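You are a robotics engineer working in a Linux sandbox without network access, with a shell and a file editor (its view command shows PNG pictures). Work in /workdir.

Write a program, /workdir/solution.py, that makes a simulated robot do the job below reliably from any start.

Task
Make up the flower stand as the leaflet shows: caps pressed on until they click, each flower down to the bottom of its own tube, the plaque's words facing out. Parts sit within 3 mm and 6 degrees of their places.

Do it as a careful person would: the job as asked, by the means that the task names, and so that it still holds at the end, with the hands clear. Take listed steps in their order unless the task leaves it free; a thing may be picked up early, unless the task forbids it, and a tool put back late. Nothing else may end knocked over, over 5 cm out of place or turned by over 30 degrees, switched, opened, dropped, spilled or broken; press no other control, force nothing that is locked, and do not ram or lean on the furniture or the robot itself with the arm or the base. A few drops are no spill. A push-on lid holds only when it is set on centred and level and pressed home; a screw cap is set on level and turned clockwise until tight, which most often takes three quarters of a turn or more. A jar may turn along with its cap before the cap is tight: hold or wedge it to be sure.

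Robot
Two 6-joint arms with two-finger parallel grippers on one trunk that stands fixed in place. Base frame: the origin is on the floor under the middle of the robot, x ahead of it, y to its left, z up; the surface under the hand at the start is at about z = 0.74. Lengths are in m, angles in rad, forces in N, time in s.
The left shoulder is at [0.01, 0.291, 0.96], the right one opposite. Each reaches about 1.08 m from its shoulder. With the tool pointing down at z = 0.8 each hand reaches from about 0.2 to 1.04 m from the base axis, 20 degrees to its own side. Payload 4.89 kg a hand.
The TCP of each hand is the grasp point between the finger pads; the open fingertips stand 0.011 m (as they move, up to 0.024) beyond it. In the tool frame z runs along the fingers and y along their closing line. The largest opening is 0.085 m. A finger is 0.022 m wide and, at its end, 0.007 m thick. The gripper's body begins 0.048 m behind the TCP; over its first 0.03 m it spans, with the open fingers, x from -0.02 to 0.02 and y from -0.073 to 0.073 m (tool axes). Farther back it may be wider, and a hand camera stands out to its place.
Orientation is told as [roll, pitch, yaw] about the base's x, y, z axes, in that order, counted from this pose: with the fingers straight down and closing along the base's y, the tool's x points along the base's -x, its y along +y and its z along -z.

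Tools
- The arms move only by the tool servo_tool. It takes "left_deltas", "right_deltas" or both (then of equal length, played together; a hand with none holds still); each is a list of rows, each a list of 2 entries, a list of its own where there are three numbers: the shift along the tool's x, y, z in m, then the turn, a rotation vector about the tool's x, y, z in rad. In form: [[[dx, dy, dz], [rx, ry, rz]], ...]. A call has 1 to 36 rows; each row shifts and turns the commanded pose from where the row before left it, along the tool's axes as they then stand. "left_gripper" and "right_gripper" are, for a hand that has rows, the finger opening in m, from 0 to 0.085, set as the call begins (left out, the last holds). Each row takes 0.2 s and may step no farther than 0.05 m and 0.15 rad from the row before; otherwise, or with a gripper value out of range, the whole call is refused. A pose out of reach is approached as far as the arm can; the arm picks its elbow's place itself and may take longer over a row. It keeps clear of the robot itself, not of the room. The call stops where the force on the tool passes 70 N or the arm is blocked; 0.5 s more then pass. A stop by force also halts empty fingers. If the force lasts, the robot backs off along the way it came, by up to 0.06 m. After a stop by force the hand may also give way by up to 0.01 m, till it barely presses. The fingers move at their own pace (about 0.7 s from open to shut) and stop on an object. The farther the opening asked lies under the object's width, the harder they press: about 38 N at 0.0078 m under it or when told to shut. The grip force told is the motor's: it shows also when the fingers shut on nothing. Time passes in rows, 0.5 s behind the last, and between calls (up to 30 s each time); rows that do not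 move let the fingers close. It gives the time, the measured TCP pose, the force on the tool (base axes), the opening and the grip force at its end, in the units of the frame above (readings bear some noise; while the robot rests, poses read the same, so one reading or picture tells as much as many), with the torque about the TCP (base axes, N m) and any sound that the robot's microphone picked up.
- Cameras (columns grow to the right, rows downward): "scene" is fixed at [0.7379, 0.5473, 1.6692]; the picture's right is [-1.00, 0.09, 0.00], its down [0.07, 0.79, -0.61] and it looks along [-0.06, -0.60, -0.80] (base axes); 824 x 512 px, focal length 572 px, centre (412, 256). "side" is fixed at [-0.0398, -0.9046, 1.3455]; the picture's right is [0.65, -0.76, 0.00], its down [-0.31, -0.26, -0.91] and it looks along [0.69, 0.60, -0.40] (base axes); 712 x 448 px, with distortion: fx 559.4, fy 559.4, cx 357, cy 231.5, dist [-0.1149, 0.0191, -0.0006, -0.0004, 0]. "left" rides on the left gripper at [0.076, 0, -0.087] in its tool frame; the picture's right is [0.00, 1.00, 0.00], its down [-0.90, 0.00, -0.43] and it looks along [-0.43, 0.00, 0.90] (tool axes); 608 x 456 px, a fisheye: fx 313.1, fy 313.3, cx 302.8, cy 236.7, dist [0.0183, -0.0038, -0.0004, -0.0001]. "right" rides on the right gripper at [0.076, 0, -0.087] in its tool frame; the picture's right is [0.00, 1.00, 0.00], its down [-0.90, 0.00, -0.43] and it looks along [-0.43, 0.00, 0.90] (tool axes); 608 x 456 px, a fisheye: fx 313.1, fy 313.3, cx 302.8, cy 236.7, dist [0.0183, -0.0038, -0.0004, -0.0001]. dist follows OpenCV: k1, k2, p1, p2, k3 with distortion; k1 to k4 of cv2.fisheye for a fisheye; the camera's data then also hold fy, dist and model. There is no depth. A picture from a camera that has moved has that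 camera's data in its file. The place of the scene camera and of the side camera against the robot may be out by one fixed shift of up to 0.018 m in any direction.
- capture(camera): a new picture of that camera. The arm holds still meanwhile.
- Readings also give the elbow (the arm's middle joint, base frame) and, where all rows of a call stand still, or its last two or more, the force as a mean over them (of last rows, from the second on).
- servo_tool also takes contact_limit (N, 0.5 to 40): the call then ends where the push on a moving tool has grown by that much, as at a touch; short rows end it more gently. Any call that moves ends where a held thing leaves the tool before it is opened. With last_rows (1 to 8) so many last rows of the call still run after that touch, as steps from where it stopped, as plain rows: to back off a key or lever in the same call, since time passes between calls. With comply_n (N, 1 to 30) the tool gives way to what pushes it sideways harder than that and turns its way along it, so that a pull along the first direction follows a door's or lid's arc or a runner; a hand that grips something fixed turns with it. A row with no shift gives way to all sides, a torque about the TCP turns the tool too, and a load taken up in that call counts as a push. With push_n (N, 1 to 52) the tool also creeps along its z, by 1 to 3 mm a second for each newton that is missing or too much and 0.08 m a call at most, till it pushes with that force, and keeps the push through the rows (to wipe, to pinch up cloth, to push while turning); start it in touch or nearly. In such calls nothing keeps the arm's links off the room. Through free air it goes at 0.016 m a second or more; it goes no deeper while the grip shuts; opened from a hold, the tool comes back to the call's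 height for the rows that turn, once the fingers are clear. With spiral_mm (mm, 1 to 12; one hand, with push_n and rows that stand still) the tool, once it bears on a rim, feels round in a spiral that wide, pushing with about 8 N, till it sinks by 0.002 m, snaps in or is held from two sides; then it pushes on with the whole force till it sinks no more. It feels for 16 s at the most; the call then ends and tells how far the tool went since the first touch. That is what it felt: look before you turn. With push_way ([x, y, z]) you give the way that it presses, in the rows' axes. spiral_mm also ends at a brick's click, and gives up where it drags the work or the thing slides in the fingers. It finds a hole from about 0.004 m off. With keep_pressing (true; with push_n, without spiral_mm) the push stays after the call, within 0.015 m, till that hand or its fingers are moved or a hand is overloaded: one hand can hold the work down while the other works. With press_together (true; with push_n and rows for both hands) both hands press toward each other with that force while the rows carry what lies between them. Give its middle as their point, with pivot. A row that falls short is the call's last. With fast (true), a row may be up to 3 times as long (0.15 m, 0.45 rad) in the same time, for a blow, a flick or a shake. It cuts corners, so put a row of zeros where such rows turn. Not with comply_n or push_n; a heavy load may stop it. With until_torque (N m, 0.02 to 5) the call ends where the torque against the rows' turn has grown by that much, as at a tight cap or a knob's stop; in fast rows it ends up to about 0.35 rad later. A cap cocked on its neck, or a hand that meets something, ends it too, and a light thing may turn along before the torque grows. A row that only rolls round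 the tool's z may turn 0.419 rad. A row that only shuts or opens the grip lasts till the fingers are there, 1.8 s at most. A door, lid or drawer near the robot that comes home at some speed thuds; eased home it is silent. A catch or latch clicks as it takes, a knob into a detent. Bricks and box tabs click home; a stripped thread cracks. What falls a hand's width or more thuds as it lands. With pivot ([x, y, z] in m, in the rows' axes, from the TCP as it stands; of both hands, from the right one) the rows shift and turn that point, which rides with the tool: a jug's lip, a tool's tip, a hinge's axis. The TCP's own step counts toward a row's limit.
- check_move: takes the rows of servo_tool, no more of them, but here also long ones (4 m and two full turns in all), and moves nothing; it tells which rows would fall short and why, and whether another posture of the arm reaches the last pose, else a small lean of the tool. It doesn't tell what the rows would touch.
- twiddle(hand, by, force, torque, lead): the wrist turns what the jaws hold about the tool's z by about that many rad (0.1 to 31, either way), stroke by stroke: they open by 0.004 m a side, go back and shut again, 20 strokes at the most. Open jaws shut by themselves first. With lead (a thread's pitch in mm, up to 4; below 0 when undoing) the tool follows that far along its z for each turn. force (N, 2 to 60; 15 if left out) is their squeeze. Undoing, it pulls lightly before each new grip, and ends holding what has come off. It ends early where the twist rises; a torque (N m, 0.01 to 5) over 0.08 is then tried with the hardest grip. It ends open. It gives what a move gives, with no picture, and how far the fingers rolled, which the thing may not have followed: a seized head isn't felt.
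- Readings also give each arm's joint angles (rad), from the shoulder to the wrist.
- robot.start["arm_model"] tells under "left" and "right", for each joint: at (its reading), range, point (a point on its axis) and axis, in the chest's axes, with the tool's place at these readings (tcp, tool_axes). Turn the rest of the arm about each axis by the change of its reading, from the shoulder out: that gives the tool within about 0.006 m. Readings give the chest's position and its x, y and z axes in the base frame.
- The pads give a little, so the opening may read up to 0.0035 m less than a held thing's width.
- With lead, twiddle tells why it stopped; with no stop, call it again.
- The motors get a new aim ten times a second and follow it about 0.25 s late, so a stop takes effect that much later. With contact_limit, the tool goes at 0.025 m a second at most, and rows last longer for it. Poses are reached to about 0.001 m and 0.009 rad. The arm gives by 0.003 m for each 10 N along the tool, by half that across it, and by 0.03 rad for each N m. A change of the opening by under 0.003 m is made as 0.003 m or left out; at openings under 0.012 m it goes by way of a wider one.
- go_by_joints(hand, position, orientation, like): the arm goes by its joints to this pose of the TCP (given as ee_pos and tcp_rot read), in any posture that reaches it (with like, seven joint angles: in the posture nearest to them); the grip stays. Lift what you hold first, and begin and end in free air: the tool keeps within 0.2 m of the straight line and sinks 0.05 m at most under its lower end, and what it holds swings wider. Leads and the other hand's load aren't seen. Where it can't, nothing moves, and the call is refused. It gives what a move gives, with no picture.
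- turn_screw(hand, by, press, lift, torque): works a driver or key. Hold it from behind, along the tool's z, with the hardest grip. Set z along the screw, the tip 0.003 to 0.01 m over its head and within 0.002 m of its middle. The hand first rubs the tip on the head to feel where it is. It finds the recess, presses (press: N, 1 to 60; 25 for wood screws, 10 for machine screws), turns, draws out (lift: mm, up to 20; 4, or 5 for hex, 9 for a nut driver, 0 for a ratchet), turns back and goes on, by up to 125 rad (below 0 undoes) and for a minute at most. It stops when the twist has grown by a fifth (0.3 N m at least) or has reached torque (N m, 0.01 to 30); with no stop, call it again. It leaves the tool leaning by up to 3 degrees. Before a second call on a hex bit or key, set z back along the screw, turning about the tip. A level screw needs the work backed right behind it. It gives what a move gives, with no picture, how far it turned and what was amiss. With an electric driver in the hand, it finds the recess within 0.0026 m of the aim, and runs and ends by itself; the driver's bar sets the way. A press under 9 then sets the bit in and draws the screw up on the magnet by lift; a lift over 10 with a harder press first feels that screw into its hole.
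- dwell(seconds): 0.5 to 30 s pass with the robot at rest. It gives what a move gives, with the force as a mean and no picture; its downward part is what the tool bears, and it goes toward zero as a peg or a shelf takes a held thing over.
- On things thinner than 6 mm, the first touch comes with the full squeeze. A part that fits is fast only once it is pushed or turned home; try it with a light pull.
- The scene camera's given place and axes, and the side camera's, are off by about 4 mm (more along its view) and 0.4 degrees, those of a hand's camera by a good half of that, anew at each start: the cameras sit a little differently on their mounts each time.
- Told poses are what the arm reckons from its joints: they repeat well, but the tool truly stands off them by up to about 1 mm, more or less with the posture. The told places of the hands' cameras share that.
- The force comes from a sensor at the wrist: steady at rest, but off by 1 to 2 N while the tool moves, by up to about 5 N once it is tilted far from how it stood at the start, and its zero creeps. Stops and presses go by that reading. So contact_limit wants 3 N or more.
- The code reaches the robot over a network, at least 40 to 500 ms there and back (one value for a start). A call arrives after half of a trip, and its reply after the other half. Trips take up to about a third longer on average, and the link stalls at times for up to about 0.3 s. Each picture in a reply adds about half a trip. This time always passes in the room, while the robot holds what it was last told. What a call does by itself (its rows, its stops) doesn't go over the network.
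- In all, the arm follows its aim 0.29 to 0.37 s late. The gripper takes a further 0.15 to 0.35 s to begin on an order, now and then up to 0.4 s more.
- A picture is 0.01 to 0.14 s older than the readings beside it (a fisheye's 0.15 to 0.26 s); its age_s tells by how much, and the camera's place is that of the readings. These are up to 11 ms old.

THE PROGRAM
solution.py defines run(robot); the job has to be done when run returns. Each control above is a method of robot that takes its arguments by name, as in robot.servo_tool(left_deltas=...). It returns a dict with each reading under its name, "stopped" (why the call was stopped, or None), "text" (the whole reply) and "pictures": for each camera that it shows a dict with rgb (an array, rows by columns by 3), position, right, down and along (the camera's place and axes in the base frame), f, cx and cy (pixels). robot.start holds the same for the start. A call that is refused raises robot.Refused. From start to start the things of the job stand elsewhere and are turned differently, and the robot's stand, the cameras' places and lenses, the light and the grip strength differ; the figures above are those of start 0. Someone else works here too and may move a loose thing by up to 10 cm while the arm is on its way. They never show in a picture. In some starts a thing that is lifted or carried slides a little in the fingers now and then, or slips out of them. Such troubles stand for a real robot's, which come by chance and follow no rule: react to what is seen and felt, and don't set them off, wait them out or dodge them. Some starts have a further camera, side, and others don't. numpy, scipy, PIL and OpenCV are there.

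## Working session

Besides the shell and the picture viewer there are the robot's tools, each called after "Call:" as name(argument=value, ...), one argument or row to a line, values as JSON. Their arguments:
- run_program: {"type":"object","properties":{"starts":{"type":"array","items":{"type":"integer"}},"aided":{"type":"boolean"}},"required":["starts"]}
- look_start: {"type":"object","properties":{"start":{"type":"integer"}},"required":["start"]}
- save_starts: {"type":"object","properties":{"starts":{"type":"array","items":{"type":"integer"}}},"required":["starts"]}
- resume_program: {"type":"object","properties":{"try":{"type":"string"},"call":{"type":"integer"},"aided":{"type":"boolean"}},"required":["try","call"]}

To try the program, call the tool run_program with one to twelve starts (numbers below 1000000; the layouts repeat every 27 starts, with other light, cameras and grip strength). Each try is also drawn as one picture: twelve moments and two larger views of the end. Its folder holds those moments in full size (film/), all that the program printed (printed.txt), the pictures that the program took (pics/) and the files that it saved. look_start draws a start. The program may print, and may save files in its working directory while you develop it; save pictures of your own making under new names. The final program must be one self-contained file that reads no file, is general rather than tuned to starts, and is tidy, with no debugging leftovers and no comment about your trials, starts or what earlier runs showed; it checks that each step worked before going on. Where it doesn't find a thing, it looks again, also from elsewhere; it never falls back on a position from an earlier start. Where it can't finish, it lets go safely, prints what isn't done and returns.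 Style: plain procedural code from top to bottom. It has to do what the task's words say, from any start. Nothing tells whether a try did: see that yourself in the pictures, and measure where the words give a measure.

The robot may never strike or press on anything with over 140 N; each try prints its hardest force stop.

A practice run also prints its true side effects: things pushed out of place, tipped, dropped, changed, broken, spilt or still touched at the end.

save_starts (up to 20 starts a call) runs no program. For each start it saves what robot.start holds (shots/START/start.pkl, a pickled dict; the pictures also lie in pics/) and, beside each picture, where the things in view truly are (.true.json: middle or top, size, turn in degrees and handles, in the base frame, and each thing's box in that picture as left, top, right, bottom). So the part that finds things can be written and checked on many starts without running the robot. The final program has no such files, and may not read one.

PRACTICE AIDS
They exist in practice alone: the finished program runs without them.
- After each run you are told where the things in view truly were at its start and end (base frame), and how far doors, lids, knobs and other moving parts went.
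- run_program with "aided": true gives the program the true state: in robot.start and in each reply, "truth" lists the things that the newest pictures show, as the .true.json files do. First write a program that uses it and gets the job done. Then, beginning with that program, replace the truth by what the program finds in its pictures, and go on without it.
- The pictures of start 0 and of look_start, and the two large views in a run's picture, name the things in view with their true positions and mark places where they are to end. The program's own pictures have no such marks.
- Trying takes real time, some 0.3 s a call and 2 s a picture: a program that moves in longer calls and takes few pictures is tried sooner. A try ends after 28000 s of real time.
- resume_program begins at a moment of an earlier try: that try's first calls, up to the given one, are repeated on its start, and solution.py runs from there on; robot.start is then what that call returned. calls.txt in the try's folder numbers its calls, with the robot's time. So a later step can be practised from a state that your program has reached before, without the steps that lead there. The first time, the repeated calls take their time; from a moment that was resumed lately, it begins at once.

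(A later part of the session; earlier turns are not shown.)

```bash
cd /workdir; cat src/h_handle.py
```

```text
# ------------------------------------------------------------------ picking up and putting down

def inspect(hand, thing, pick):
    """Looks at a thing from three places over the pick pose and fits its pose anew."""
    kind, views = thing['kind'], []
    for sideways in ((0.06, 0.04), (-0.06, -0.04), (0.0,)):
        poses = [raised(hand, shift(*way * distance + pick[:3, 1] * y) @ pick, 0.0)
                 for way in (UP, -pick[:3, 2], unit(UP - EX - pick[:3, 2])) for distance in (0.07, 0.1, 0.14) for y in sideways]
        T = next((T for T in poses if ease(hand, T) > 0 and min(room_gap(hand, T), room_to_grip(T)) > 0.012), None)
        if T is not None:
            travel(hand, T)
            open_wide(hand)
            views.append(look(hand))
    if not views:
        raise Trouble('no room to look at the %s' % kind)
    others = solids_of([other for other in S['things'] if other is not thing])
    rough = () if kind in ('plaque', 'tube') else (10, 5)
    guesses = [thing['T']] + [thing['T'] @ turn(x=np.pi)] * int(kind == 'tube' and thing['T'][2, 2] < 0.7)
    fits = [fit(kind, T, views, freedom(kind, 0.002, 0.03), rough, (4, 2.5, 1.5), others) for T in guesses]
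    if kind == 'plaque' and thing['T'][2, 2] < 0.95:
        fits.append(fit_fallen(guesses, views))
    T, support = max(fits, key=lambda item: item[1])
    print('  look', kind, [round(s, 2) for _, s in fits], (np.array(apart(T, thing['T'])) * 1000).round(1))
    if support < 0.4 or apart(T, thing['T'])[0] > 0.02:
        raise Trouble('the %s is not where it was seen' % kind)
    thing['T'] = facing_front(T, S['views'] + views) if kind == 'plaque' else level_frame(kind, T)
    for view in views:
        carve(view, 0.18)


def grip_is_right(hand, kind, width):
    """Whether the fingers have come to rest on a part of this width."""
    over = opening(hand) - pinch(kind, width)
    if kind in FLOWERS:
        return -0.0025 < over < 0.002 and reading(hand, 'gripper_force') > 2
    return -0.004 < over < (0.016 if kind == 'cap' else 0.003) and opening(hand) > 0.001


def still_held(hand):
    held = S['held'][hand]
    return bool(held) and grip_is_right(hand, held['kind'], held['width'])


def squared(kind, in_hand):
    """A part's pose in the tool's frame once the pads have turned and centred it between them."""
    closing = in_hand[1, :3]
    face = unit(closing * (1, 1, 0)) if SHAPES[kind]['barrel'] else np.round(closing)
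    spot = apply(inv(in_hand), (0, 0, 0.015))
    spot = spot * UP if SHAPES[kind]['barrel'] else spot - face * (spot @ face)
    in_hand = shift(*apply(in_hand, spot) * (1, 0, 1)) @ swing(in_hand[:3, :3] @ face, EY) @ placed(in_hand, np.zeros(3)) @ shift(*-spot)
    return frame(in_hand[:3, 3], in_hand[:3, 2], EY) if SHAPES[kind]['barrel'] else in_hand


def note_hold(hand, kind, T, width):
    """Notes that a hand has closed on the part at T."""
    in_hand = squared(kind, inv(measured(hand)) @ T)
    S['held'][hand] = dict(kind=kind, in_hand=in_hand, as_taken=in_hand, width=width)


def close_on(hand, kind, width):
    """Closes the fingers on a part; tells whether they have it."""
    if kind not in FLOWERS:
        set_grip(hand, 0.0)
        return grip_is_right(hand, kind, width)
    if width > 0.02:  # on a flower's head, in steps until the fingers press lightly
        for stage in np.arange(width - 0.003, 0.022, -0.0035):
            set_grip(hand, stage)
            print('  stage', round(stage * 1000, 1), round(opening(hand) * 1000, 1), reading(hand, 'gripper_force'))
            if reading(hand, 'gripper_force') > 1.4:
                return True
        return False
    for stage in STEM_GRIP[opening(hand) < STEM_GRIP[0] + 0.005:]:
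        if reading(hand, 'gripper_force') > 3 and opening(hand) > 0.0065:
            return False
        set_grip(hand, stage)
    play({hand: [S['aim'][hand]] * 2})
    return grip_is_right(hand, kind, width)


def still_there(hand, thing):
    """Whether one more picture shows a thing at its listed place."""
    kind, view = thing['kind'], look(hand)
    others = solids_of([other for other in S['things'] if other is not thing])
    shown = len(find_edges(view, SHAPES[kind], thing['T'], 3, False, others))
    support = fit(kind, thing['T'], [view], freedom(kind, 0.001, 0.01), (), (6, 4, 2.5), others)[1]
    print('  there', shown, round(support, 2))
    return shown < 20 or support > (0.55 if kind == 'rail' else 0.3)


def reach_for(hand, thing, plan):
    """Brings the open fingers round a thing and closes them. Tells whether they have it; if not, they draw back."""
    kind, pick, way = thing['kind'], plan['pick'], plan['way']
    print('  plan', hand, round(plan['cost'], 2), pick[:3, 3].round(3), round(np.degrees(angle(pick[:3, 2], -UP))), round(plan['opening'], 3), way.round(1))
    before = shift(*0.04 * way) @ pick
    if kind in FLOWERS:
        set_grip(hand, 0.0)  # from shut, the fingers go to small openings most exactly
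    set_grip(hand, plan['opening'])
    travel(hand, before)
    settle(hand, before, np.zeros(3), 0.0008)
    if feel(hand, ((pick - measured(hand))[:3, 3] @ way) * way, 5, 0.005):
        play({hand: [shift(*0.001 * way) @ S['aim'][hand]]})
    if (measured(hand) - pick)[:3, 3] @ way < 0.004 and still_there(hand, thing):
        taken = close_on(hand, kind, plan['width'])
        print('  grip', round(opening(hand) * 1000, 1), reading(hand, 'gripper_force'))
        if taken:
            return True
        set_grip(hand, plan['opening'])
    straight(hand, before)
    return False


def lift(hand):
    """Lifts what was just taken: straight up, unless the leaflet or the arm's reach is in the way. Tells whether it came free."""
    path = steps(S['aim'][hand], shift(z=0.05) @ S['aim'][hand], 0.005)
    swept = np.vstack([apply(P, box_points(boxes, 0.01)) for T in path[2:] for P, boxes in robot_solids(hand, T)])
    if ease(hand, path[-1]) < -0.1 or any(box_distance(apply(inv(T), swept), boxes).min() < 0.002 for T, boxes in solids_of(loose('leaflet'))):
        path = climb_out(hand, path[0])
        print('  climb', len(path))
    return not play({hand: path}, contact_limit=10)


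def pick_up(thing, plan, slot):
    """Looks at a thing closely, takes it and lifts it. Gives the hand."""
    kind, hand = thing['kind'], plan['hand']
    park(OTHER[hand])
    for _ in range(3):
        S['tried'].append((hand, plan['pick']))
        inspect(hand, thing, plan['pick'])
        plan = plan_move(thing, slot, [hand]) or plan_move(thing, None, [hand])
        if not plan:
            raise Trouble('no way to take hold of the %s' % kind)
        if reach_for(hand, thing, plan):
            break
    else:
        raise Trouble('the %s is not in the fingers' % kind)
    note_hold(hand, kind, thing['T'], plan['width'])
    drop_from_list(thing)
    gather_obstacles()
    if not lift(hand):
        let_go(hand)
        raise Trouble('the %s does not come free' % kind)
    if not still_held(hand):
        raise Trouble('the %s has left the fingers' % kind)
    return hand


def holder():
    return next((hand for hand in HANDS if S['held'][hand]), None)


def by_its_ends(hand):
    """Whether a hand holds the plaque by its ends."""
    return S['held'][hand]['width'] > 0.06


def part_pose(hand):
    return measured(hand) @ S['held'][hand]['in_hand']


def let_go(hand):
    """Opens the fingers a little and draws the hand back."""
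    width = S['held'][hand]['width']
    S['held'][hand] = None
    set_grip(hand, min(WIDE, width + 0.012))
    straight(hand, S['aim'][hand] @ shift(z=-0.045), 0.012)


def put_down(hand):
    """Lays the held part down on a free piece of the table."""
    kind = S['held'][hand]['kind']
    put = plan_put(hand, None)
    if put is None:
        raise Trouble('no place to put the %s down' % kind)
    print('  put down', put[:3, 3].round(3), round(np.degrees(angle(put[:3, 2], -UP))))
    travel(hand, shift(z=0.03) @ put)
    feel(hand, -0.03 * UP, 3)
    T = part_pose(hand)
    let_go(hand)
    if kind == 'cap':
        T = shift(*T[:2, 3], TABLE + 0.007)
    account_for(kind, T)
    gather_obstacles()


def distance_from(thing, T, boxes):
    return box_distance(apply(inv(T) @ thing['T'], SHAPES[thing['kind']]['skin']), boxes).min()


def make_room(T, boxes, reach, spare):
    """Sets aside the nearest loose part within reach of the posed boxes, but none of the kind spare. Tells whether it did."""
    things = [thing for kind in PARTS if kind not in ('tube', 'plaque', spare) for thing in loose(kind)]
    for thing in sorted(things, key=lambda thing: distance_from(thing, T, boxes)):
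        plan = plan_move(thing, None) if distance_from(thing, T, boxes) < reach else None
        if plan:
            print('  aside', thing['kind'])
            put_down(pick_up(thing, plan, None))
            return True
    return False


def drag(hand, length):
    """Takes the hand back just over the table, by the length or as far as any way is clear."""
    T, paths = S['aim'][hand], []
    least = min(room_gap(hand, T), 0.008) - 0.001
    for veer in (0.0, -0.25, 0.25, -0.5, 0.5):
        back = apply(turn(z=veer), unit(-T[:3, 2] * (1, 1, 0)))
        path = steps(T, shift(*length * (back + 0.05 * UP)) @ T, 0.005)
        paths.append([T, *itertools.takewhile(lambda P: ease(hand, P) > 0 and room_gap(hand, P) >= least, path)])
    end = max(paths, key=len)[-1]
    for _ in range(3):
        try:
            play({hand: steps(S['aim'][hand], end, 0.005)}, contact_limit=8)
            return
        except Trouble as trouble:  # a head that has only turned between the pads is still held
            print('TROUBLE', trouble, reading(hand, 'gripper_force'))
            if reading(hand, 'gripper_force') < 1:
                return


def draw_out(thing):
    """Drags a flower whose stem is out of reach some way into the open by its head, and looks anew. Tells whether it could try."""
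    plan = plan_by_head(thing)
    if plan:
        park(OTHER[plan['hand']])
        inspect(plan['hand'], thing, plan['pick'])
        plan = plan_by_head(thing)
    if not plan:
        return False
    hand = plan['hand']
    if not plan['opening']:
        set_grip(hand, 0.0)
        travel(hand, shift(*0.05 * plan['way']) @ plan['pick'])
        feel(hand, -0.05 * plan['way'], 5, 0.005)
        feel(hand, -0.01 * UP, 3, 0.003)
    if not plan['opening'] or reach_for(hand, thing, plan):
        drop_from_list(thing)
        gather_obstacles()
        drag(hand, 0.1 if plan['opening'] else 0.06)
        print('  drawn', (measured(hand) - plan['pick'])[:3, 3].round(3), reading(hand, 'gripper_force'))
        set_grip(hand, plan['opening'])
    survey()
    return True


def nudge(thing):
    """Slides a part that is hemmed in some way into the open under a light press, and looks anew. Tells whether it could try."""
    plan = plan_nudge(thing) if thing['kind'] != 'tube' or thing['T'][2, 2] < 0.7 else None
    if plan:
        hand, pose, way = plan
        print('  nudge', pose[:3, 3].round(3), way.round(3))
        park(OTHER[hand])
        set_grip(hand, 0.0)
        travel(hand, shift(z=0.03) @ pose)
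        if feel(hand, -0.036 * UP, 3, 0.003):
            play({hand: [shift(z=-0.001) @ S['aim'][hand]]})
            print('  bears', reading(hand, 'force'))
            feel(hand, way, 10)
            print('  slid', reading(hand, 'force'))
        feel(hand, 0.04 * UP, 10)
        survey()
    return bool(plan)


def set_out():
    """Lays down anew, in the open, the parts that would be hard to get at once the stand is in the way."""
    for kind, slot in {entry[0]: slot for slot, entry in enumerate(SLOTS)}.items():
        for thing in loose(kind) if kind in ('rail', 'cap', *FLOWERS) else ():
            listed = S['things']
            S['things'] = listed + [dict(kind=SLOTS[k][0], T=seat(k), slot=k) for k in range(slot)]
            later = plan_move(thing, None)
            S['things'] = listed
            now = None if later and later['cost'] < 0.5 else plan_move(thing, None)
            if now and (not later or later['cost'] > now['cost'] + 0.4):
                print('  early', kind, round(now['cost'], 2), later and round(later['cost'], 2))
                put_down(pick_up(thing, now, None))


def best_plan(kind, slot):
    """The loose part of a kind that is best taken next, with its plan; one that lies on the stand comes first."""
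    plans = [(thing, plan) for thing in loose(kind) if (plan := plan_move(thing, slot))]
    return min(plans, key=lambda item: item[1]['cost'] - 9 * (distance_from(item[0], base_pose(), ENVELOPE) < 0.004), default=None)


def fetch(slot):
    """Takes a part for the slot in a hold that lets it go in. What is in the way, or lies badly, is laid down anew first."""
    kind, relaid = SLOTS[slot][0], False
    for _ in range(7):
        if not loose(kind):
            raise Trouble('no loose %s was found' % kind)
        if make_room(base_pose(), ENVELOPE, 0.004, kind):
            continue
        goal, choice = slot, best_plan(kind, slot)
        if not choice:
            if relaid and make_room(base_pose(), ENVELOPE, 0.07, kind):
                continue
            goal, choice = None, best_plan(kind, None)
        if not choice:
            if any(make_room(thing['T'], SHAPES[kind]['boxes'], 0.06, kind) for thing in loose(kind)):
                continue
            if kind in FLOWERS and draw_out(loose(kind)[0]) or any(nudge(thing) for thing in loose(kind)):
                continue
            raise Trouble('no way to take hold of the %s' % kind)
        doubtful = kind == 'cap' and choice[0]['T'][2, 3] > TABLE + 0.011
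        hand = pick_up(*choice, goal)
        if by_its_ends(hand) or not doubtful and plan_put(hand, slot) is not None:
            return hand
        put_down(hand)
        relaid = True
    raise Trouble('no hold was found that lets the %s go in' % kind)


# ------------------------------------------------------------------ measuring a part over its place

def mate_of(slot):
    """The fitted part that the part for this slot goes into, unless that is the base."""
    kind, place = SLOTS[slot][:2]
    wanted = {'tube': 'rail', 'cap': 'tube', **dict.fromkeys(FLOWERS, 'cap')}.get(kind)
    return next((in_slot(k) for k, entry in enumerate(SLOTS) if entry[0] == wanted and entry[1][0] in (place[0], 0)), None)


def leading_end(kind):
    """The middle of the end that goes in first, in the frame of the part as it is to stand."""
    return SHAPES[kind]['boxes'][:, 0, 2].min() * UP


def nearest_alike(kind, goal, T):
    """Of the poses that look like goal, the one nearest to T."""
    if SHAPES[kind]['barrel']:
        return placed(swing(T[:3, 2], goal[:3, 2]) @ T, goal[:3, 3])
    return min((goal @ F for F in SHAPES[kind]['alike']), key=lambda G: apart(G, T)[1])


def standing(leave_out=None):
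    return solids_of([thing for thing in S['things'] if thing['kind'] != 'base' and thing is not leave_out])


def views_on_base(part):
< truncated lines 340-449 >
...nd."""
    other, held = OTHER[hand], S['held'][hand]
    travel(hand, plan_hand_over(hand)[0])
    watch(other, part_pose(hand)[:3, 3], part_pose(hand)[:3, 1], robot_solids(hand, measured(hand))[:1])
    views = [look(hand), look(other)]
    fit_in_hand(hand, views)
    print('  words', [round(float(words_seen(part_pose(hand) @ turn(*np.pi * axis), views)), 2) for axis in (0 * UP, UP, EX, EY)])
    held['in_hand'] = held['as_taken'] = max((held['in_hand'], held['in_hand'] @ turn(y=np.pi)), key=lambda P: words_seen(measured(hand) @ P, views))
    set_grip(other, 0.03)
    offer, grip = plan_hand_over(hand)
    print('  offer', offer[:3, 3].round(3), offer[:3, 2].round(2), offer[:3, 0].round(2))
    travel(hand, offer)
    take = part_pose(hand) @ grip
    path = route(other, take @ shift(z=-0.1))
    if path is None:
        raise Trouble('no clear way for the %s hand' % other)
    set_grip(other, 0.03)
    move(other, path + steps(take @ shift(z=-0.1), take @ shift(z=-0.035), 0.02))
    if feel(other, 0.035 * take[:3, 2], 4, 0.005) or not close_on(other, 'plaque', 0.003):
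        set_grip(other, 0.03)
        straight(other, take @ shift(z=-0.1), 0.02)
        raise Trouble('the plaque was not passed over')
    print('  passed', round(opening(other) * 1000, 1), reading(hand, 'force'), reading(other, 'force'))
    note_hold(other, 'plaque', part_pose(hand), 0.003)
    let_go(hand)
    straight(hand, S['aim'][hand] @ shift(z=-0.04))
    return other


# ------------------------------------------------------------------ fitting a part into its place

def corner_first(hand, goal, across):
    """Starts the plaque into its slot: a corner dips in and slides to the slot's side and end; the rest follows."""
    in_hand = S['held'][hand]['in_hand']
    side = -np.sign(goal[:3, 1] @ (S['aim'][OTHER[hand]] - goal)[:3, 3])
    corner = np.array([-0.035, 0.0015 * side, -0.026])

    def pose(x, y, z, tip, lean):
        place = corner + np.array([x, side * y, z]) / 1000 + (0, across, HOLE_DEPTH)
        return goal @ shift(*place) @ turn(x=-side * lean) @ turn(y=-tip) @ shift(*-corner) @ inv(in_hand)

    settle(hand, pose(4, -1.4, 4, 0.09, 0.2), apply(in_hand, corner), 0.0004)
    feel(hand, -0.007 * UP, 3, 0.003)
    z = np.clip(1000 * (apply(inv(goal) @ part_pose(hand), corner)[2] - corner[2] - HOLE_DEPTH) + 0.4, -1, 0)
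    play({hand: [pose(4, y, z - 2, 0.09, 0.2) for y in (-1.4, -0.4, 0.6, 1.6, 2.6, 2.6)]
          + [pose(4, 2.6, z - 2 - 2.5 * share, 0.09, 0.2 - 0.2 * share) for share in np.r_[1:7, 6] / 6]
          + [pose(x, 0, z - 4.5, 0.09, 0) for x in (4, 2, 0, -1.8, -1.8)]
          + [pose(-1.8, 0, z - 4.5, tip, 0) for tip in (0.07, 0.05, 0.03, 0.015, 0, 0)] + [pose(0, 0, z - 5, 0, 0)]})


def lower(hand, goal, floor):
    """Lowers the held part until it bears or is at the height floor over its goal; tells whether it is in."""
    kind = S['held'][hand]['kind']
    well_in = 0.015 if kind in FLOWERS else 0.005 if kind == 'cap' else 0.008
    for step in range(3):
        touched = feel(hand, (goal[2, 3] + floor - part_pose(hand)[2, 3]) * UP, 7 if kind == 'plaque' or step else 4, 0.003)
        left = part_pose(hand)[2, 3] - goal[2, 3]
        print('  lower', touched, round(left * 1000, 1), reading(hand, 'force'), round(opening(hand) * 1000, 1))
        if not touched or S['clicked'] or left < (well_in if step or kind in ('cap', *FLOWERS) else 0.003):
            return True
        if kind in ('post', 'rail', 'tube') and well_in < left < 0.03 and step < 2:
            play({hand: [S['aim'][hand]]}, push_n=6, spiral_mm=2, push_way=(-S['aim'][hand][2, :3]).tolist())
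            print('  spiral', (S['reading']['stopped'] or '')[30:70])
        elif step or kind in FLOWERS:
            break
    return False


def hover(hand, T):
    """Takes the held part to a pose just over its place, minding a touch."""
    lifted = at_height(T, max(T[2, 3], S['aim'][hand][2, 3]))
    straight(hand, lifted, 0.01)
    if feel(hand, (T - lifted)[:3, 3], 5, 0.005):
        play({hand: [shift(z=0.004) @ S['aim'][hand]] * 2})


def bring(hand, slot):
    """Brings the held part over its place, and the other hand's camera to where it sees both."""
    kind, _, depth = SLOTS[slot]
    short, mouth = shortfall(kind, inv(S['held'][hand]['in_hand'])), seat(slot)[:3, 3] + leading_end(kind) + depth * UP
    for _ in range(3):
        put = plan_put(hand, slot)
        if put is None:
            raise Trouble('the %s cannot go in as it is held' % kind)
        print('  put', round(np.degrees(angle(put[:3, 2], -UP))), round(short * 1000))
        travel(hand, shift(z=depth + 0.022 - short) @ put)
        if watch(OTHER[hand], mouth, put[:3, 1], robot_solids(hand, S['aim'][hand])[:1] + standing(),
                 [put, shift(z=depth / 2) @ put, put @ shift(z=-0.045)]):
            return
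        S['blind'].append((hand, put))


def insert(hand, slot):
    """Brings the held part over its place and lowers it in."""
    held = S['held'][hand]
    kind, _, depth = SLOTS[slot]
    bring(hand, slot)
    goal = measure(hand, slot)
    hover(hand, shift(z=depth + 0.005) @ goal @ inv(held['in_hand']))
    ring = [(0.0008 * math.cos(a), 0.0008 * math.sin(a)) for a in np.arange(5) * 0.8 * np.pi]
    for k, (dx, dy) in enumerate([(0, 0), (0, 0)] + ring):
        goal = measure(hand, slot)
        above = shift(dx, dy, depth + 0.004) @ goal @ inv(held['in_hand'])
        S['begun'] = True
        if kind == 'plaque':
            corner_first(hand, goal, (0, -0.0012, 0.0012)[k % 3])
        else:
            spots = goal[:3, 3] + leading_end(kind) + {'tube': [0 * UP, 0.06 * UP], 'rail': np.outer(MORTISES, goal[:3, 0])}.get(kind, 0 * UP)
            settle(hand, above, apply(held['in_hand'] @ inv(goal), spots), 0.0006 if kind in ('rail', *FLOWERS) else 0.0003)
        if lower(hand, goal, shortfall(kind, inv(held['in_hand'])) if kind in FLOWERS else -0.003):
            if kind not in ('post', 'plaque') or abs(part_pose(hand)[2, 3] - goal[2, 3]) < 0.002:
                return
            if measure(hand, slot)[2, 3] > part_pose(hand)[2, 3] - 0.008:  # else it has only slid in the fingers
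                return
        play({hand: [shift(z=0.002) @ S['aim'][hand]] * 2})
        if feel(hand, max(0.001, above[2, 3] + 0.001 - S['aim'][hand][2, 3]) * UP, 6, 0.005):
            return  # it sticks in its hole, so it is pressed home rather than pulled out
    raise Trouble('the %s does not go in' % kind)


def press_on(kind, T):
    """Presses on top of a part with shut fingertips; on a cap harder each time, until it clicks."""
    forces = (25, 40, 52) if kind == 'cap' else (3,) if kind in FLOWERS else (12,)
    for x in (-0.121, 0.121) if kind == 'rail' else (0.0,):
        spot = apply(T, (x, 0, 0)) + (SHAPES[kind]['boxes'][:, 1, 2].max() + fingertip(0.0) + 0.015) * UP
        poses = np.array([placed(turn(z=k * np.pi / 2) @ base_pose() @ DOWNWARD, spot) for k in ((0, 2) if kind == 'rail' else range(4))])
        ways = {hand: clearest(hand, ranked(hand, poses, 0.1), [0.0], 0.03) for hand in HANDS}
        hand = min(HANDS, key=lambda hand: ways[hand][0] + 3 * norm(S['aim'][hand][:3, 3] - spot))
        above = ways[hand][1]
        if above is None:
            return
        travel(hand, above)
        set_grip(hand, 0.0)
        settle(hand, above, np.zeros(3), 0.0008)
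        for force in forces:
            if force > 40:
                play({hand: [S['aim'][hand]] * 10}, push_n=force)
                S['aim'][hand] = at_height(above, measured(hand)[2, 3])
            elif not feel(hand, (above[2, 3] - 0.045 - S['aim'][hand][2, 3]) * UP, force, 0.003):
                break
            print('  press', force, S['clicked'], round(1000 * (measured(hand)[2, 3] - above[2, 3]), 1))
            if S['clicked']:
                break
        straight(hand, above)


def find_at_seat(thing, slot):
    """Looks with both cameras for a part in its slot or a little over it. Gives its pose, or None."""
    kind, views = thing['kind'], views_on_base([])
    if not views:
        return None
    if kind in FLOWERS:
        offset = bloom_offset(kind, seat(slot), views)
        return None if offset is None else shift(z=offset * (offset > 0.008)) @ seat(slot)
    fits = [fit(kind, shift(z=z) @ seat(slot), views, freedom(kind, 0.002, 0.03), (), (4, 2, 1.5), standing(thing)) for z in (0, 0.006, 0.012)]
    T, support = max(fits, key=lambda item: item[1] + 0.1 * (item is fits[0]))
    print('  seated', [round(s, 2) for _, s in fits], ((T - seat(slot))[:3, 3] * 1000).round(1), round(np.degrees(angle(T[:3, 2], UP)), 1))
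    if support < (0.52 if kind == 'tube' else 0.58):
        return None
    return facing_front(T, views) if kind == 'plaque' else T


def lying_at(slot):
    """The loose parts of the slot's kind that are listed upright in it, or just over it."""
    kind, goal = SLOTS[slot][0], seat(slot)
    return [thing for thing in loose(kind) if norm((thing['T'] - goal)[:2, 3]) < 0.01 and abs(thing['T'][2, 2]) > 0.9
            and abs(thing['T'][2, 3] - goal[2, 3]) < 0.02]


def seated(slot, in_view):
    """Whether a part sits in its slot. One that stands proud, or a cap that has not clicked, is pressed home first."""
    kind = SLOTS[slot][0]
    thing = in_slot(slot) or next(iter(lying_at(slot)), None) or account_for(kind, seat(slot))
    fast = S['clicked'] or kind != 'cap'
    for k in range(4):
        gather_obstacles()
        top = apply(thing['T'], SHAPES[kind]['boxes'][-1].mean(0))
        for hand in HANDS if k or not in_view else ():
            watch(hand, top, (turn(z=0.8 * SIDE[hand] + 0.4 * k) @ base_pose())[:3, 1], standing(thing))
        T = find_at_seat(thing, slot)
        if T is not None:
            thing['T'] = T
            distance, tilt = apart(T, nearest_alike(kind, seat(slot), T))
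            gather_obstacles()
            if distance < 0.0028 and T[2, 3] < seat(slot)[2, 3] + 0.0022 and tilt < 0.09 and fast:
                thing['slot'] = slot
                break
            press_on(kind, T)
            fast = True
    S['begun'] = False
    return thing['slot'] == slot


def fill(slot):
    """Fits a part into a slot, fetching it unless a hand holds it already."""
    kind = SLOTS[slot][0]
    S['clicked'] = False
    if not holder() and lying_at(slot) and seated(slot, False):
        return
    hand = holder() or fetch(slot)
    if by_its_ends(hand):
        hand = hand_over(hand)
    insert(hand, slot)
    if kind == 'cap' and not S['clicked']:
        feel(hand, -0.016 * UP, 25, 0.002)
        print('  press', S['clicked'], reading(hand, 'force'))
    if kind in FLOWERS and (bloom_offset(kind, part_pose(hand), [look(OTHER[hand])]) or 0.0) > 0.015:
        raise Trouble('the %s has slid in the fingers' % kind)
    let_go(hand)
    if not seated(slot, True):
        raise Trouble('the %s does not sit in its place' % kind)


# ------------------------------------------------------------------ the job

def back_off(hand):
    """Lifts a hand clear of whatever it was at. A part that sticks, or a cap that has clicked, is left where it is."""
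    held = S['held'][hand]
    if held and still_held(hand) and not S['clicked']:
        if room_gap(hand, S['aim'][hand]) > 0.01:
            return
        play({hand: [shift(z=0.002) @ measured(hand)] * 2})
        if not feel(hand, (0.11 if held['kind'] in ('tube', *FLOWERS) else 0.04) * UP, 8, 0.005):
            return
    if held:
        S['held'][hand] = None
        set_grip(hand, min(WIDE, max(held['width'], opening(hand)) + 0.012))
    if S['things'] and (held or room_gap(hand, S['aim'][hand]) < 0.01):
        play({hand: [measured(hand) @ shift(z=-0.003)] * 2})
        feel(hand, -0.04 * S['aim'][hand][:3, 2], 10, 0.005)


def recover(slot, attempt):
    """Gets ready for another attempt: with the part kept in hand if that is likely to help, else from a new look at the table."""
    for hand in HANDS:
        back_off(hand)
    kind, hand = SLOTS[slot][0], holder()
    if hand and attempt % 3 and S['held'][hand]['kind'] == kind and (not S['begun'] or kind in ('tube', 'plaque')):
        park(hand)
        find_base_again(OTHER[hand])
    elif hand:
        S['begun'] = False
        put_down(hand)
        survey()
    elif not (S['begun'] and seated(slot, False)):
        survey()


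def work_on(slot):
    """Tries until the slot is filled; tells whether it is."""
    S['tried'], S['blind'] = [], []
    for attempt in range(7):
        try:
            if attempt or not loose('base'):
                recover(slot, attempt)
            if slot in (0, 2) and attempt < 4 and not holder():
                set_out()
            if SLOTS[slot][0] == 'cap' and attempt == 3 and not in_slot(slot) and not work_over(mate_of(slot)):
                return False
            if not in_slot(slot):
                fill(slot)
            if SLOTS[slot][0] == 'tube' and SLOTS[slot + 1][0] == 'cap':
                seated(mate_of(slot)['slot'], False)  # the tubes may have drawn the rail up
            S['clicked'] = False
            return True
        except Trouble as trouble:
            print('TROUBLE', trouble)
    return False


def work_over(thing):
    """Checks a fitted part once more, and fits it anew if it does not sit right; tells whether it does in the end."""
    slot, thing['slot'] = thing['slot'], None
    return work_on(slot)


def clear_hands():
    """Lays down what is still held and takes both hands to their resting places."""
    for hand in sorted(HANDS, key=lambda hand: not S['held'][hand]):
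        try:
            if S['held'][hand]:
                back_off(hand)
            if S['held'][hand]:
                put_down(hand)
        except Trouble:
            drop_gently(hand)
        try:
            park(hand)
        except Trouble as trouble:
            print('Not done: parking, as', trouble)


def drop_gently(hand):
    """Lowers what a hand holds until it bears on something, and lets go there."""
    try:
        feel(hand, (TABLE - measured(hand)[2, 3]) * UP, 3, 0.005)
        if S['held'][hand]:
            let_go(hand)
    except Trouble as trouble:
        print('Not done: letting go, as', trouble)


def prepare(robot):
    S.update(robot=robot, reading=robot.start, things=[], scenery={}, calibrated=False, begun=False, clicked=False, held=dict.fromkeys(HANDS),
             tints={hand: [] for hand in HANDS}, offsets={hand: [] for hand in HANDS}, mount={hand: np.eye(4) for hand in HANDS})
    S['aim'] = {hand: measured(hand) for hand in HANDS}


def run(robot):
    prepare(robot)
    for slot, (kind, _, _) in enumerate(SLOTS):
        if not work_on(slot):
            if kind not in FLOWERS:
                break
            clear_hands()
    if S['things']:
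        clear_hands()
    left = [kind for slot, (kind, _, _) in enumerate(SLOTS) if not in_slot(slot)]
    print('Not done: ' + ', '.join(left) if left else 'The flower stand is made up.')
```

```bash
cd /workdir; sed -n 338,452p src/h_handle.py
```

```text
def views_on_base(part):
    """A picture from each hand, with its pose set right by what it shows of the base; none if the base has gone.

    The stand is taken to be where the hand that holds a part sees it.
    """
    views = [look(hand) for hand in HANDS]
    seen = {view['hand']: fit('base', base_pose(), [view], [0.0015] * 3 + [0.002, 0.002, 0.01], (), (6, 3, 2, 1.5), standing() + part)
            for view in views}
    print('  base', [(round(s, 2), ((T - base_pose())[:3, 3] * 1000).round(1).tolist()) for T, s in seen.values()])
    judge = holder() if holder() and seen[holder()][1] > 0.6 else max(HANDS, key=lambda hand: seen[hand][1])
    best, support = seen[judge]
    if support < 0.5:
        return []
    if judge == holder() or apart(best, base_pose())[0] > 0.003 or apart(best, base_pose())[1] > 0.01:
        shift_stand(frame(np.r_[best[:2, 3], base_pose()[2, 3]], UP, best[:3, 1]))
    return [dict(view, tool=base_pose() @ inv(T) @ view['tool']) if support > 0.4 else view
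            for view, (T, support) in zip(views, seen.values())]


def watch(hand, target, level, solids, ahead=()):
    """Brings a hand's camera to where it sees a place past the solids, looking as nearly along level as it can.

    Tells whether there is such a view.
    """
    level = unit(level * (1, 1, 0))
    spots = target + 0.012 * np.array([UP, 2 * UP, UP + np.cross(level, UP), UP - np.cross(level, UP), 0.3 * UP])

    def rate(eye):
        sight = eye - target
        return (3 * norm(sight) + 1.5 * (1 - abs(unit(sight) @ level)) ** 2
                + hidden(eye, spots + 0.028 * unit(sight), solids).mean())

    path = viewpoint(hand, target, rate, (0.18, 0.22, 0.27, 0.33), ahead)
    if path is None:
        print('  no watcher')
        return False
    move(hand, path)
    if room_to_grip(path[-1]) > 0.012 and arms_gap(hand, path[-1]) > 0.04:
        open_wide(hand)
    return True


def bloom_offset(kind, T, views):
    """How much higher than in the pose T the pictures show a flower's head; None if they do not show it."""
    head = SHAPES[kind]['boxes'][2]
    points = box_points(head[None], 0.004, False)
    points = apply(T, points[norm((points - head.mean(0)) / (head[1] - head[0])) < 0.52])
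    views = [view for view in views if shows(view, 'usable', points).mean() > 0.8]
    heights = np.arange(-0.03, 0.12, 0.002)
    shares = sum(shows(view, kind, points + heights[:, None, None] * UP).mean(1) for view in views)
    if not views or shares.max() < 0.3 * len(views):
        return None
    print('  bloom', len(views), round(shares.max() / len(views), 2), round(1000 * heights[shares > 0.9 * shares.max()].mean(), 1))
    return heights[shares > 0.9 * shares.max()].mean()


def fit_in_hand(hand, views):
    """Fits the held part's pose to the views. The pads leave it free only to slide and to pivot between them."""
    held, tool = S['held'][hand], measured(hand)
    kind, closing = held['kind'], np.abs(held['in_hand'][1, :3]) > 0.7
    sigma = np.r_[np.where(closing, 0.001, 0.003), np.where(closing, 0.05, 0.008)]
    sigma[5] = 1e-6 if SHAPES[kind]['barrel'] else sigma[5]
    rough = () if kind in ('plaque', 'tube') else (14, 7)

    def fitted(in_hand):
        return fit(kind, tool @ in_hand, views, sigma, rough, (5, 3, 2, 1.5), standing())

    guess = tool @ held['in_hand']
    T, support = fitted(held['as_taken'])
    if kind == 'rail':
        spans, enough = (np.arange(-0.104, 0.11, 0.008), (0,), (0, -0.1, 0.1)), 0.72
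    else:
        spans, enough = ((0, -0.006, 0.006), (0, 0.006, 0.012), (0, -0.1, 0.1, -0.2, 0.2)), 0.62
    slides = [shift(z=z + 0.015) @ turn(y=pivot) @ shift(x, 0, -0.015) for x, z, pivot in itertools.product(*spans)]
    for others, lead in (([np.eye(4)], 0.03), (slides, 0.08)):
        other, more = max((fitted(D @ held['in_hand']) for D in others), key=lambda item: item[1])
        if more > support + lead:
            T, support = other, more
        if support > enough:
            break
    print('  measure', round(support, 2), (inv(guess) @ T)[:3, 3].round(4) * 1000, rotvec(inv(guess) @ T).round(4) * 1000)
    if support < 0.3:
        raise Trouble('the %s does not show in the fingers' % kind)
    held['in_hand'] = inv(tool) @ T


def measure(hand, slot):
    """Looks with both cameras at the held part over its place. Updates how it sits in the hand; gives its goal."""
    kind, mate = SLOTS[slot][0], mate_of(slot)
    if not still_held(hand):
        raise Trouble('the %s has left the fingers' % kind)
    part = [(part_pose(hand), SHAPES[kind]['boxes'])]
    views = views_on_base(part)
    if not views:
        raise Trouble('the base is not where it was')
    goal = seat(slot)
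    if mate:
        guess = nearest_alike(mate['kind'], seat(mate['slot']), mate['T'])
        mate['T'], s = fit(mate['kind'], guess, views, freedom(mate['kind'], 0.001, 0.01), (), (4, 2.5, 1.5), standing(mate) + part)
        mouth = apply(mate['T'], (0, 0, SHAPES[mate['kind']]['boxes'][0, 1, 2]))
        if kind == 'tube':
            mouth = apply(nearest_alike('rail', mate['T'], base_pose()), (SLOTS[slot][1][0], 0, 0))
        print('  mate', round(s, 2), ((mouth - goal[:3, 3]) * 1000).round(1).tolist()[:2])
        goal = placed(goal, np.r_[mouth[:2], goal[2, 3]])
    if kind != 'cap' or opening(hand) > 0.028:  # a squashed cap has not its own outline
        fit_in_hand(hand, views)
    return nearest_alike(kind, goal, part_pose(hand))


def hand_over(hand):
    """Passes the plaque, held by its ends, to the other hand, which reads it and takes it by its top. Gives that hand."""
    other, held = OTHER[hand], S['held'][hand]
    travel(hand, plan_hand_over(hand)[0])
    watch(other, part_pose(hand)[:3, 3], part_pose(hand)[:3, 1], robot_solids(hand, measured(hand))[:1])
```

```bash
cd /workdir; cat src/g_plan.py
```

```text
# ------------------------------------------------------------------ choosing a hold

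def pinch(kind, width):
    """The opening at which the fingers come to rest on a part; a cap gives."""
    return 0.018 if kind == 'cap' else width


def pinches(kind):
    """Where a part may be pinched: the closing direction, the width, the place, how far the fingertips pass it,
    the tool's angles to the part's axis in degrees, and a cost."""
    if kind in FLOWERS:
        stem, neck, _, width = FLOWERS[kind]
        ways = [(EY, 0.005, z * UP, 0.008, range(45, 160, 15), 0.2 + 3 * (stem - z)) for z in (0.02, 0.05, 0.08, 0.11)]
        for lean in range(50, 80, 5):
            slope, half = math.tan(math.radians(90 - lean)), 0.012 / math.sin(math.radians(lean))
            highest = min(neck - half - slope * width / 2 - 0.003, stem - half - 0.003)
            ways += [(EY, 0.005, (highest - back) * UP, 0.008, [lean], 0.0) for back in (0.0, 0.012, 0.026)]
        return ways
    return {'post': [(EX, 0.018, 0.014 * UP, 0.012, range(-90, 91, 15), 0.0), (EY, 0.048, 0.012 * UP, 0.012, range(-90, 91, 15), 0.15)],
            'plaque': [(EY, 0.003, 0.015 * UP, 0.011, range(-30, 31, 10), 0.0)]
            + [(EX, 0.07, z * UP, depth, (-90, 90), 1 + 20 * abs(z) - 50 * depth) for z in (-0.012, 0, 0.012) for depth in (0.0025, 0.007)]
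            + [(UP, 0.052, x * EX, depth, (0, 180), 2 + 20 * abs(x) - 50 * depth) for x in (-0.018, 0, 0.018) for depth in (0.0025, 0.007)],
            'rail': [(EY, 0.048, x * EX, 0.0045, range(-30, 31, 10), 8 * x) for x in (0.0, 0.031, 0.062)],
            'tube': [(EY, 0.025, 0.044 * UP, 0.011, range(-60, 61, 15), 0.0), (EY, 0.025, 0.02 * UP, 0.008, range(45, 140, 15), 0.2),
                     (EY, 0.025, -0.02 * UP, 0.008, range(45, 140, 15), 0.2)],
            'cap': [(EY, 0.031, 0 * UP, 0.0055, range(-180, 180, 15), 0.0)]}[kind]


def holds(kind):
    """Ways to hold a part: the tool's pose in the part's frame, the width between the fingers, and a cost."""
    out = []
    for (closing, width, place, depth, leans, cost), side in itertools.product(pinches(kind), (1, -1)):
        palm = hand_boxes(width)[4:]
        for lean in np.radians(leans):
            G = frame(place, -apply(turn(*closing * lean), EY if closing[2] else UP), side * closing) @ shift(z=depth - fingertip(pinch(kind, width)))
            if box_distance(apply(inv(G), SHAPES[kind]['skin']), palm).min() > 0.0015:
                out.append((G, width, cost))
    return out


def between_pads(thing, T, width):
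    """Whether the pads, short of their rims, would close on the thing with the tool at T."""
    tip = fingertip(pinch(thing['kind'], width)) - (0.0015 if thing['kind'] == 'plaque' else 0.003)
    space = np.array([[(-0.009, -width / 2 - 0.001, tip - 0.027), (0.009, width / 2 + 0.001, tip)]])
    return box_distance(apply(inv(T) @ thing['T'], SHAPES[thing['kind']]['skin']), space).min() < 0


def ranked(hand, poses, steepest):
    """The poses that the arm reaches, each with a cost, the cheapest first."""
    out = []
    for T in poses[-poses[:, 2, 2] > math.cos(steepest)]:
        comfort = ease(hand, T)
        if comfort > 0.05:
            out.append((angle(T[:3, 2], -UP) ** 2 + 0.5 * (1 - comfort) ** 2 + 0.02 * abs(arm_solution(hand, T)[0][5]), T))
    return sorted(out, key=lambda item: item[0])


def clearest(hand, choices, openings, rise, aslant=False):
    """The best of the ranked poses once the room round the open fingers counts: cost, pose, opening and the way out.

    The way out is upward or, where aslant allows it, back along the fingers.
    """
    best = (np.inf, None, None, None)
    for cost, T in choices:
        if cost >= best[0]:
            break
        for width in np.minimum(openings, WIDE) if arm_gap(hand, T) > 0.002 else ():
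            boxes = hand_boxes(width)
            gap = min(solid_gap(T, boxes), lowest(T, boxes[-3:]) - TABLE - 0.005)
            for way in (UP, -T[:3, 2])[:1 + aslant] if gap > 0.0015 else ():
                total = cost + 0.6 * max(0.0, 1 - gap / 0.012) ** 2 + 10 * (min(openings[0], WIDE) - width) + 0.3 * (way is not UP)
                out = [shift(*share * rise * way) @ T for share in (0.25, 0.5, 1.0)]
                if (total < best[0] and ease(hand, out[-1]) > 0 and all(solid_gap(P, boxes) > 0.0015 for P in out)
                        and arms_gap(hand, out[-1], rest_pose(OTHER[hand])) > 0.02):
                    best = (total, T, width, way)
    return best


def free_places(kind):
    """Poses in which a part may be laid down where the table is clear and in easy reach."""
    spots = np.array([(x, y, TABLE + 0.01) for x in np.arange(0.38, 0.8, 0.03) for y in np.arange(-0.5, 0.5, 0.03)])
    room = S['obstacles'].query(spots)[0]
    merit = np.minimum(room, 0.15) - 0.1 * np.abs(spots[:, 0] - 0.55) - 0.05 * np.abs(spots[:, 1])
    middle, poses = SHAPES[kind]['skin'].mean(0) * (kind not in FLOWERS) + 0.1 * UP * (kind in FLOWERS), []
    for _ in range(4):
        spot = spots[np.argmax(merit)]
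        merit[norm(spots - spot) < 0.16] = -1
        for (rest, height), yaw in itertools.product(laying_poses(kind), np.arange(8) * np.pi / 4):
            T = turn(z=yaw) @ rest
            T = placed(T, np.r_[spot[:2] - apply(T, middle)[:2], TABLE + height])
            if solid_gap(T, SHAPES[kind]['boxes']) > 0.015:
                poses.append(T)
    return np.array(poses).reshape(-1, 4, 4)


def laying_poses(kind):
    """The ways in which a part is laid down. A cap that is let go on its rim, well tilted, drops the right way up."""
    if kind in FLOWERS:
        _, neck, length, width = FLOWERS[kind]
        return [(turn(y=np.pi / 2 - width / (neck + length)), 0.003)]
    if kind == 'cap':
        return [(np.eye(4), 0.007), (turn(y=0.7), 0.016)]
    return resting_poses(kind)[{'post': np.s_[:], 'plaque': np.s_[:], 'tube': np.s_[1:]}.get(kind, np.s_[:1])]


def shortfall(kind, G):
    """How far over its seat a part must be let go for the fingers to clear the cap; a flower slides down the rest."""
    return max(0.0, FLOWER_DEPTH + 0.003 - lowest(G, hand_boxes(0.005)[:2])) if kind in FLOWERS else 0.0


def blinding(hand, T):
    """A cost for leaving the other hand no view: this one reaches in from its side, or much as when it found none."""
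    return 0.4 * max(0.0, SIDE[hand] * T[1, 2]) ** 2 + sum(other == hand and P[:3, 2] @ T[:3, 2] > 0.8 for other, P in S['blind'])


def puts_for(hand, kind, G, slot, places):
    """The ranked tool poses that bring a part, held by G, into its slot, or else to one of the places."""
    alike = np.array(SHAPES[kind]['alike'])
    if slot is None:
        return ranked(hand, (places[:, None] @ alike @ G).reshape(-1, 4, 4), 1.25 if kind == 'cap' else 1.0)
    short = shortfall(kind, G)
    puts = ranked(hand, shift(z=short) @ seat(slot) @ alike @ G, 0.6 if kind == 'cap' else 1.4)
    puts = [(cost + 25 * short + blinding(hand, T), T) for cost, T in puts if short < 0.036]
    return sorted(puts, key=lambda item: item[0])


def best_put(hand, kind, puts, width, slot):
    if slot is None:
        puts = [(cost, T) for cost, T in puts if lowest(T, hand_boxes(pinch(kind, width))[:2]) > TABLE - 0.003]
    return clearest(hand, puts, [width + 0.012], 0.03 if slot is None else SLOTS[slot][2] + 0.02)[:2]


def repeats(hand, T):
    """How often a pick like this one has been repeated in the work on the present slot."""
    return max(0, sum(other == hand and norm((P - T)[:3, 3]) < 0.03 and P[:3, 1] @ T[:3, 1] > 0.9 for other, P in S['tried']) - 1)


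def plan_move(thing, slot, hands=HANDS):
    """The best hand and hold for taking a thing into a slot, or with no slot to a free place; None if there is none."""
    kind, alike = thing['kind'], np.array(SHAPES[thing['kind']]['alike'])
    gather_obstacles()
    places = free_places(kind) if slot is None else None
    gather_obstacles(thing)
    options, floor = [], TABLE + (-0.0005 if kind == 'plaque' else 0.0015)
    for G, width, cost in holds(kind):
        tips = hand_boxes(pinch(kind, width))[:2]
        poses = [shift(z=max(0.0, floor - lowest(T, tips))) @ T for T in thing['T'] @ alike @ G if T[2, 2] < -0.25]
        poses = np.array([T for T in poses if between_pads(thing, T, width)]).reshape(-1, 4, 4)
        for hand in hands:
            picks = sorted(((price + 0.3 * repeats(hand, T), T) for price, T in ranked(hand, poses, 1.3)), key=lambda item: item[0])
            puts = puts_for(hand, kind, G, slot, places) if picks else []
            if puts:
                options.append((cost + picks[0][0] + puts[0][0], cost, hand, width, picks, puts))
    best = None
    for bound, cost, hand, width, picks, puts in sorted(options, key=lambda option: option[0]):
        if best and bound >= best['cost']:
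            break
        pick_cost, pick, wide, way = clearest(hand, picks, [width + 0.024, width + 0.014, width + 0.007], 0.05, kind in (*FLOWERS, 'cap'))
        cost += pick_cost + (best_put(hand, kind, puts, width, slot)[0] if pick is not None else 0.0)
        if cost < (best['cost'] if best else np.inf):
            best = dict(cost=cost, hand=hand, pick=pick, width=width, opening=wide, way=way)
    gather_obstacles()
    return best


def plan_by_head(thing):
    """How to get at a flower's head from where the hand has most room; None if there is no way.

    The open fingers go round the head of a flower that lies; the shut fingers go over the head of one that stands on it.
    """
    _, neck, length, width = FLOWERS[thing['kind']]
    middle, stalk = apply(thing['T'], (neck + length) / 2 * UP), apply(thing['T'], np.linspace(0, neck, 30)[:, None] * UP)
    hand, dice = 'left' if middle[1] > 0 else 'right', np.random.default_rng(0)
    lies = abs(thing['T'][2, 2]) < 0.5
    wide, over = (width + 0.008, 0.0) if lies else (0.0, width / 2 + 0.011)
    boxes = hand_boxes(wide) - [0.08 * UP, 0 * UP]  # with the way in and out
    low, high = np.array([-1.9, 0.0, -4.0, 0.0, -0.005]), np.array([1.9, 1.3, 4.0, 0.01, 0.005])

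    def pose(heading, lean, roll, depth, aside):
        return tool_pose(middle, heading, lean) @ shift(-over, 0, depth - fingertip(wide)) @ turn(z=roll) @ shift(x=aside)

    def room(T):
        if ease(hand, T) < 0.1:
            return -1.0
        return min(solid_gap(T, boxes), arm_gap(hand, T), lowest(T, boxes) - TABLE - 0.003,
                   box_distance(apply(inv(T), stalk), boxes).min() - 0.004)

    def merit(choice):
        T = pose(*choice)
        return min(0.008, room(T)) + 0.6 * choice[3] - 0.3 * abs(choice[4]) - 0.006 * lies * abs(T[:3, 1] @ thing['T'][:3, 2])

    gather_obstacles(thing)
    choices = dice.uniform(low, high, (3000, 5))
    for spread in np.geomspace(0.04, 0.005, 8):
        best = np.array(sorted(choices, key=merit, reverse=True)[:15])
        choices = np.vstack([best, np.clip(np.tile(best, (15, 1)) + dice.normal(0, spread, (225, 5)) * (high - low), low, high)])
    pick = pose(*best[0])
    gap = room(pick)
    print('  head', round(gap * 1000, 1), np.degrees(best[0][:3]).round(), (best[0][3:] * 1000).round(1))
    gather_obstacles()
    return dict(cost=0.0, hand=hand, pick=pick, width=width, opening=wide, way=-pick[:3, 2]) if gap > -0.004 else None


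def plan_nudge(thing):
    """The hand and pose for setting shut fingertips on top of a part, and the way to slide it into the open; None if there is none."""
    T, boxes = thing['T'], SHAPES[thing['kind']]['boxes']
    inner = apply(T, box_points(0.4 * boxes[:1].mean(1) + 0.6 * boxes[:1], 0.015, False))
    eye = inner.mean(0) + 10 * UP
    spots = eye + (inner - eye) * first_hit(eye, inner, [(T, boxes)])[:, None]
    hand, options = 'left' if eye[1] > 0 else 'right', []
    gather_obstacles(thing)
    for heading in np.arange(16) * np.pi / 8:
        way = apply(turn(z=heading), 0.06 * EX)
        slides = [shift(*share * way) for share in (0.0, 0.3, 0.6, 1.0)]
        room = sum(solid_gap(D @ T, boxes) for D in slides) - 0.1 * norm((eye + way)[:2] - (0.6, 0))
        options.append((room, way, slides))
    plan = None
    for _, way, slides in sorted(options, key=lambda option: -option[0])[:4]:
        poses = np.array([tool_pose(spot + fingertip(0.0) * UP, yaw) for spot in spots for yaw in np.arange(8) * np.pi / 4])
        choices = [(cost + 10 * norm(np.cross((P[:3, 3] - inner.mean(0)) * (1, 1, 0), unit(way))), P) for cost, P in ranked(hand, poses, 0.1)
                   if all(solid_gap(D @ P, hand_boxes(0.0)) > 0.002 and ease(hand, D @ P) > 0 for D in slides)]
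        pose = clearest(hand, sorted(choices, key=lambda item: item[0]), [0.0], 0.05)[1]
        if pose is not None:
            plan = hand, pose, way
            break
    gather_obstacles()
    return plan


def plan_hand_over(hand):
    """Where a hand is to offer the plaque, low over the open table with its top edge up, and the other hand's hold on it."""
    other, in_hand, options = OTHER[hand], S['held'][hand]['in_hand'], []
    grips = [G for G, _, _ in holds('plaque') if G[2, 2] < -0.999]
    for x, y, z, heading, roll in itertools.product((0.45, 0.55, 0.65), np.arange(-0.2, 0.21, 0.1), (0.86, 0.92, 1.0), (0.3, 0.7, 1.1), (0, np.pi)):
        T = tool_pose((x, y, z), -SIDE[hand] * heading, 1.1) @ turn(z=roll)
        for G in grips if (T @ in_hand)[2, 2] > 0 else ():
            comfort = min(ease(hand, T), ease(other, T @ in_hand @ G), ease(other, T @ in_hand @ G @ shift(z=-0.1)))
            if comfort > 0.2:
                options.append((z - min(S['obstacles'].query((x, y, TABLE))[0], 0.1) - 0.05 * comfort, T, G))
    for _, T, G in sorted(options, key=lambda option: option[0]):
        take = T @ in_hand @ G
        if room_gap(hand, T) > 0.018 and room_gap(other, take) > 0.018 and arms_gap(other, take @ shift(z=-0.1), T) > 0.002:
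            return T, G
    raise Trouble('no room to pass the plaque over')


def plan_put(hand, slot):
    """The tool pose that brings the held part into a slot, or with no slot to a free place; None if there is none."""
    kind, in_hand, width = (S['held'][hand][key] for key in ('kind', 'in_hand', 'width'))
    puts = puts_for(hand, kind, inv(in_hand), slot, free_places(kind) if slot is None else None)
    return best_put(hand, kind, puts, width, slot)[1]
```

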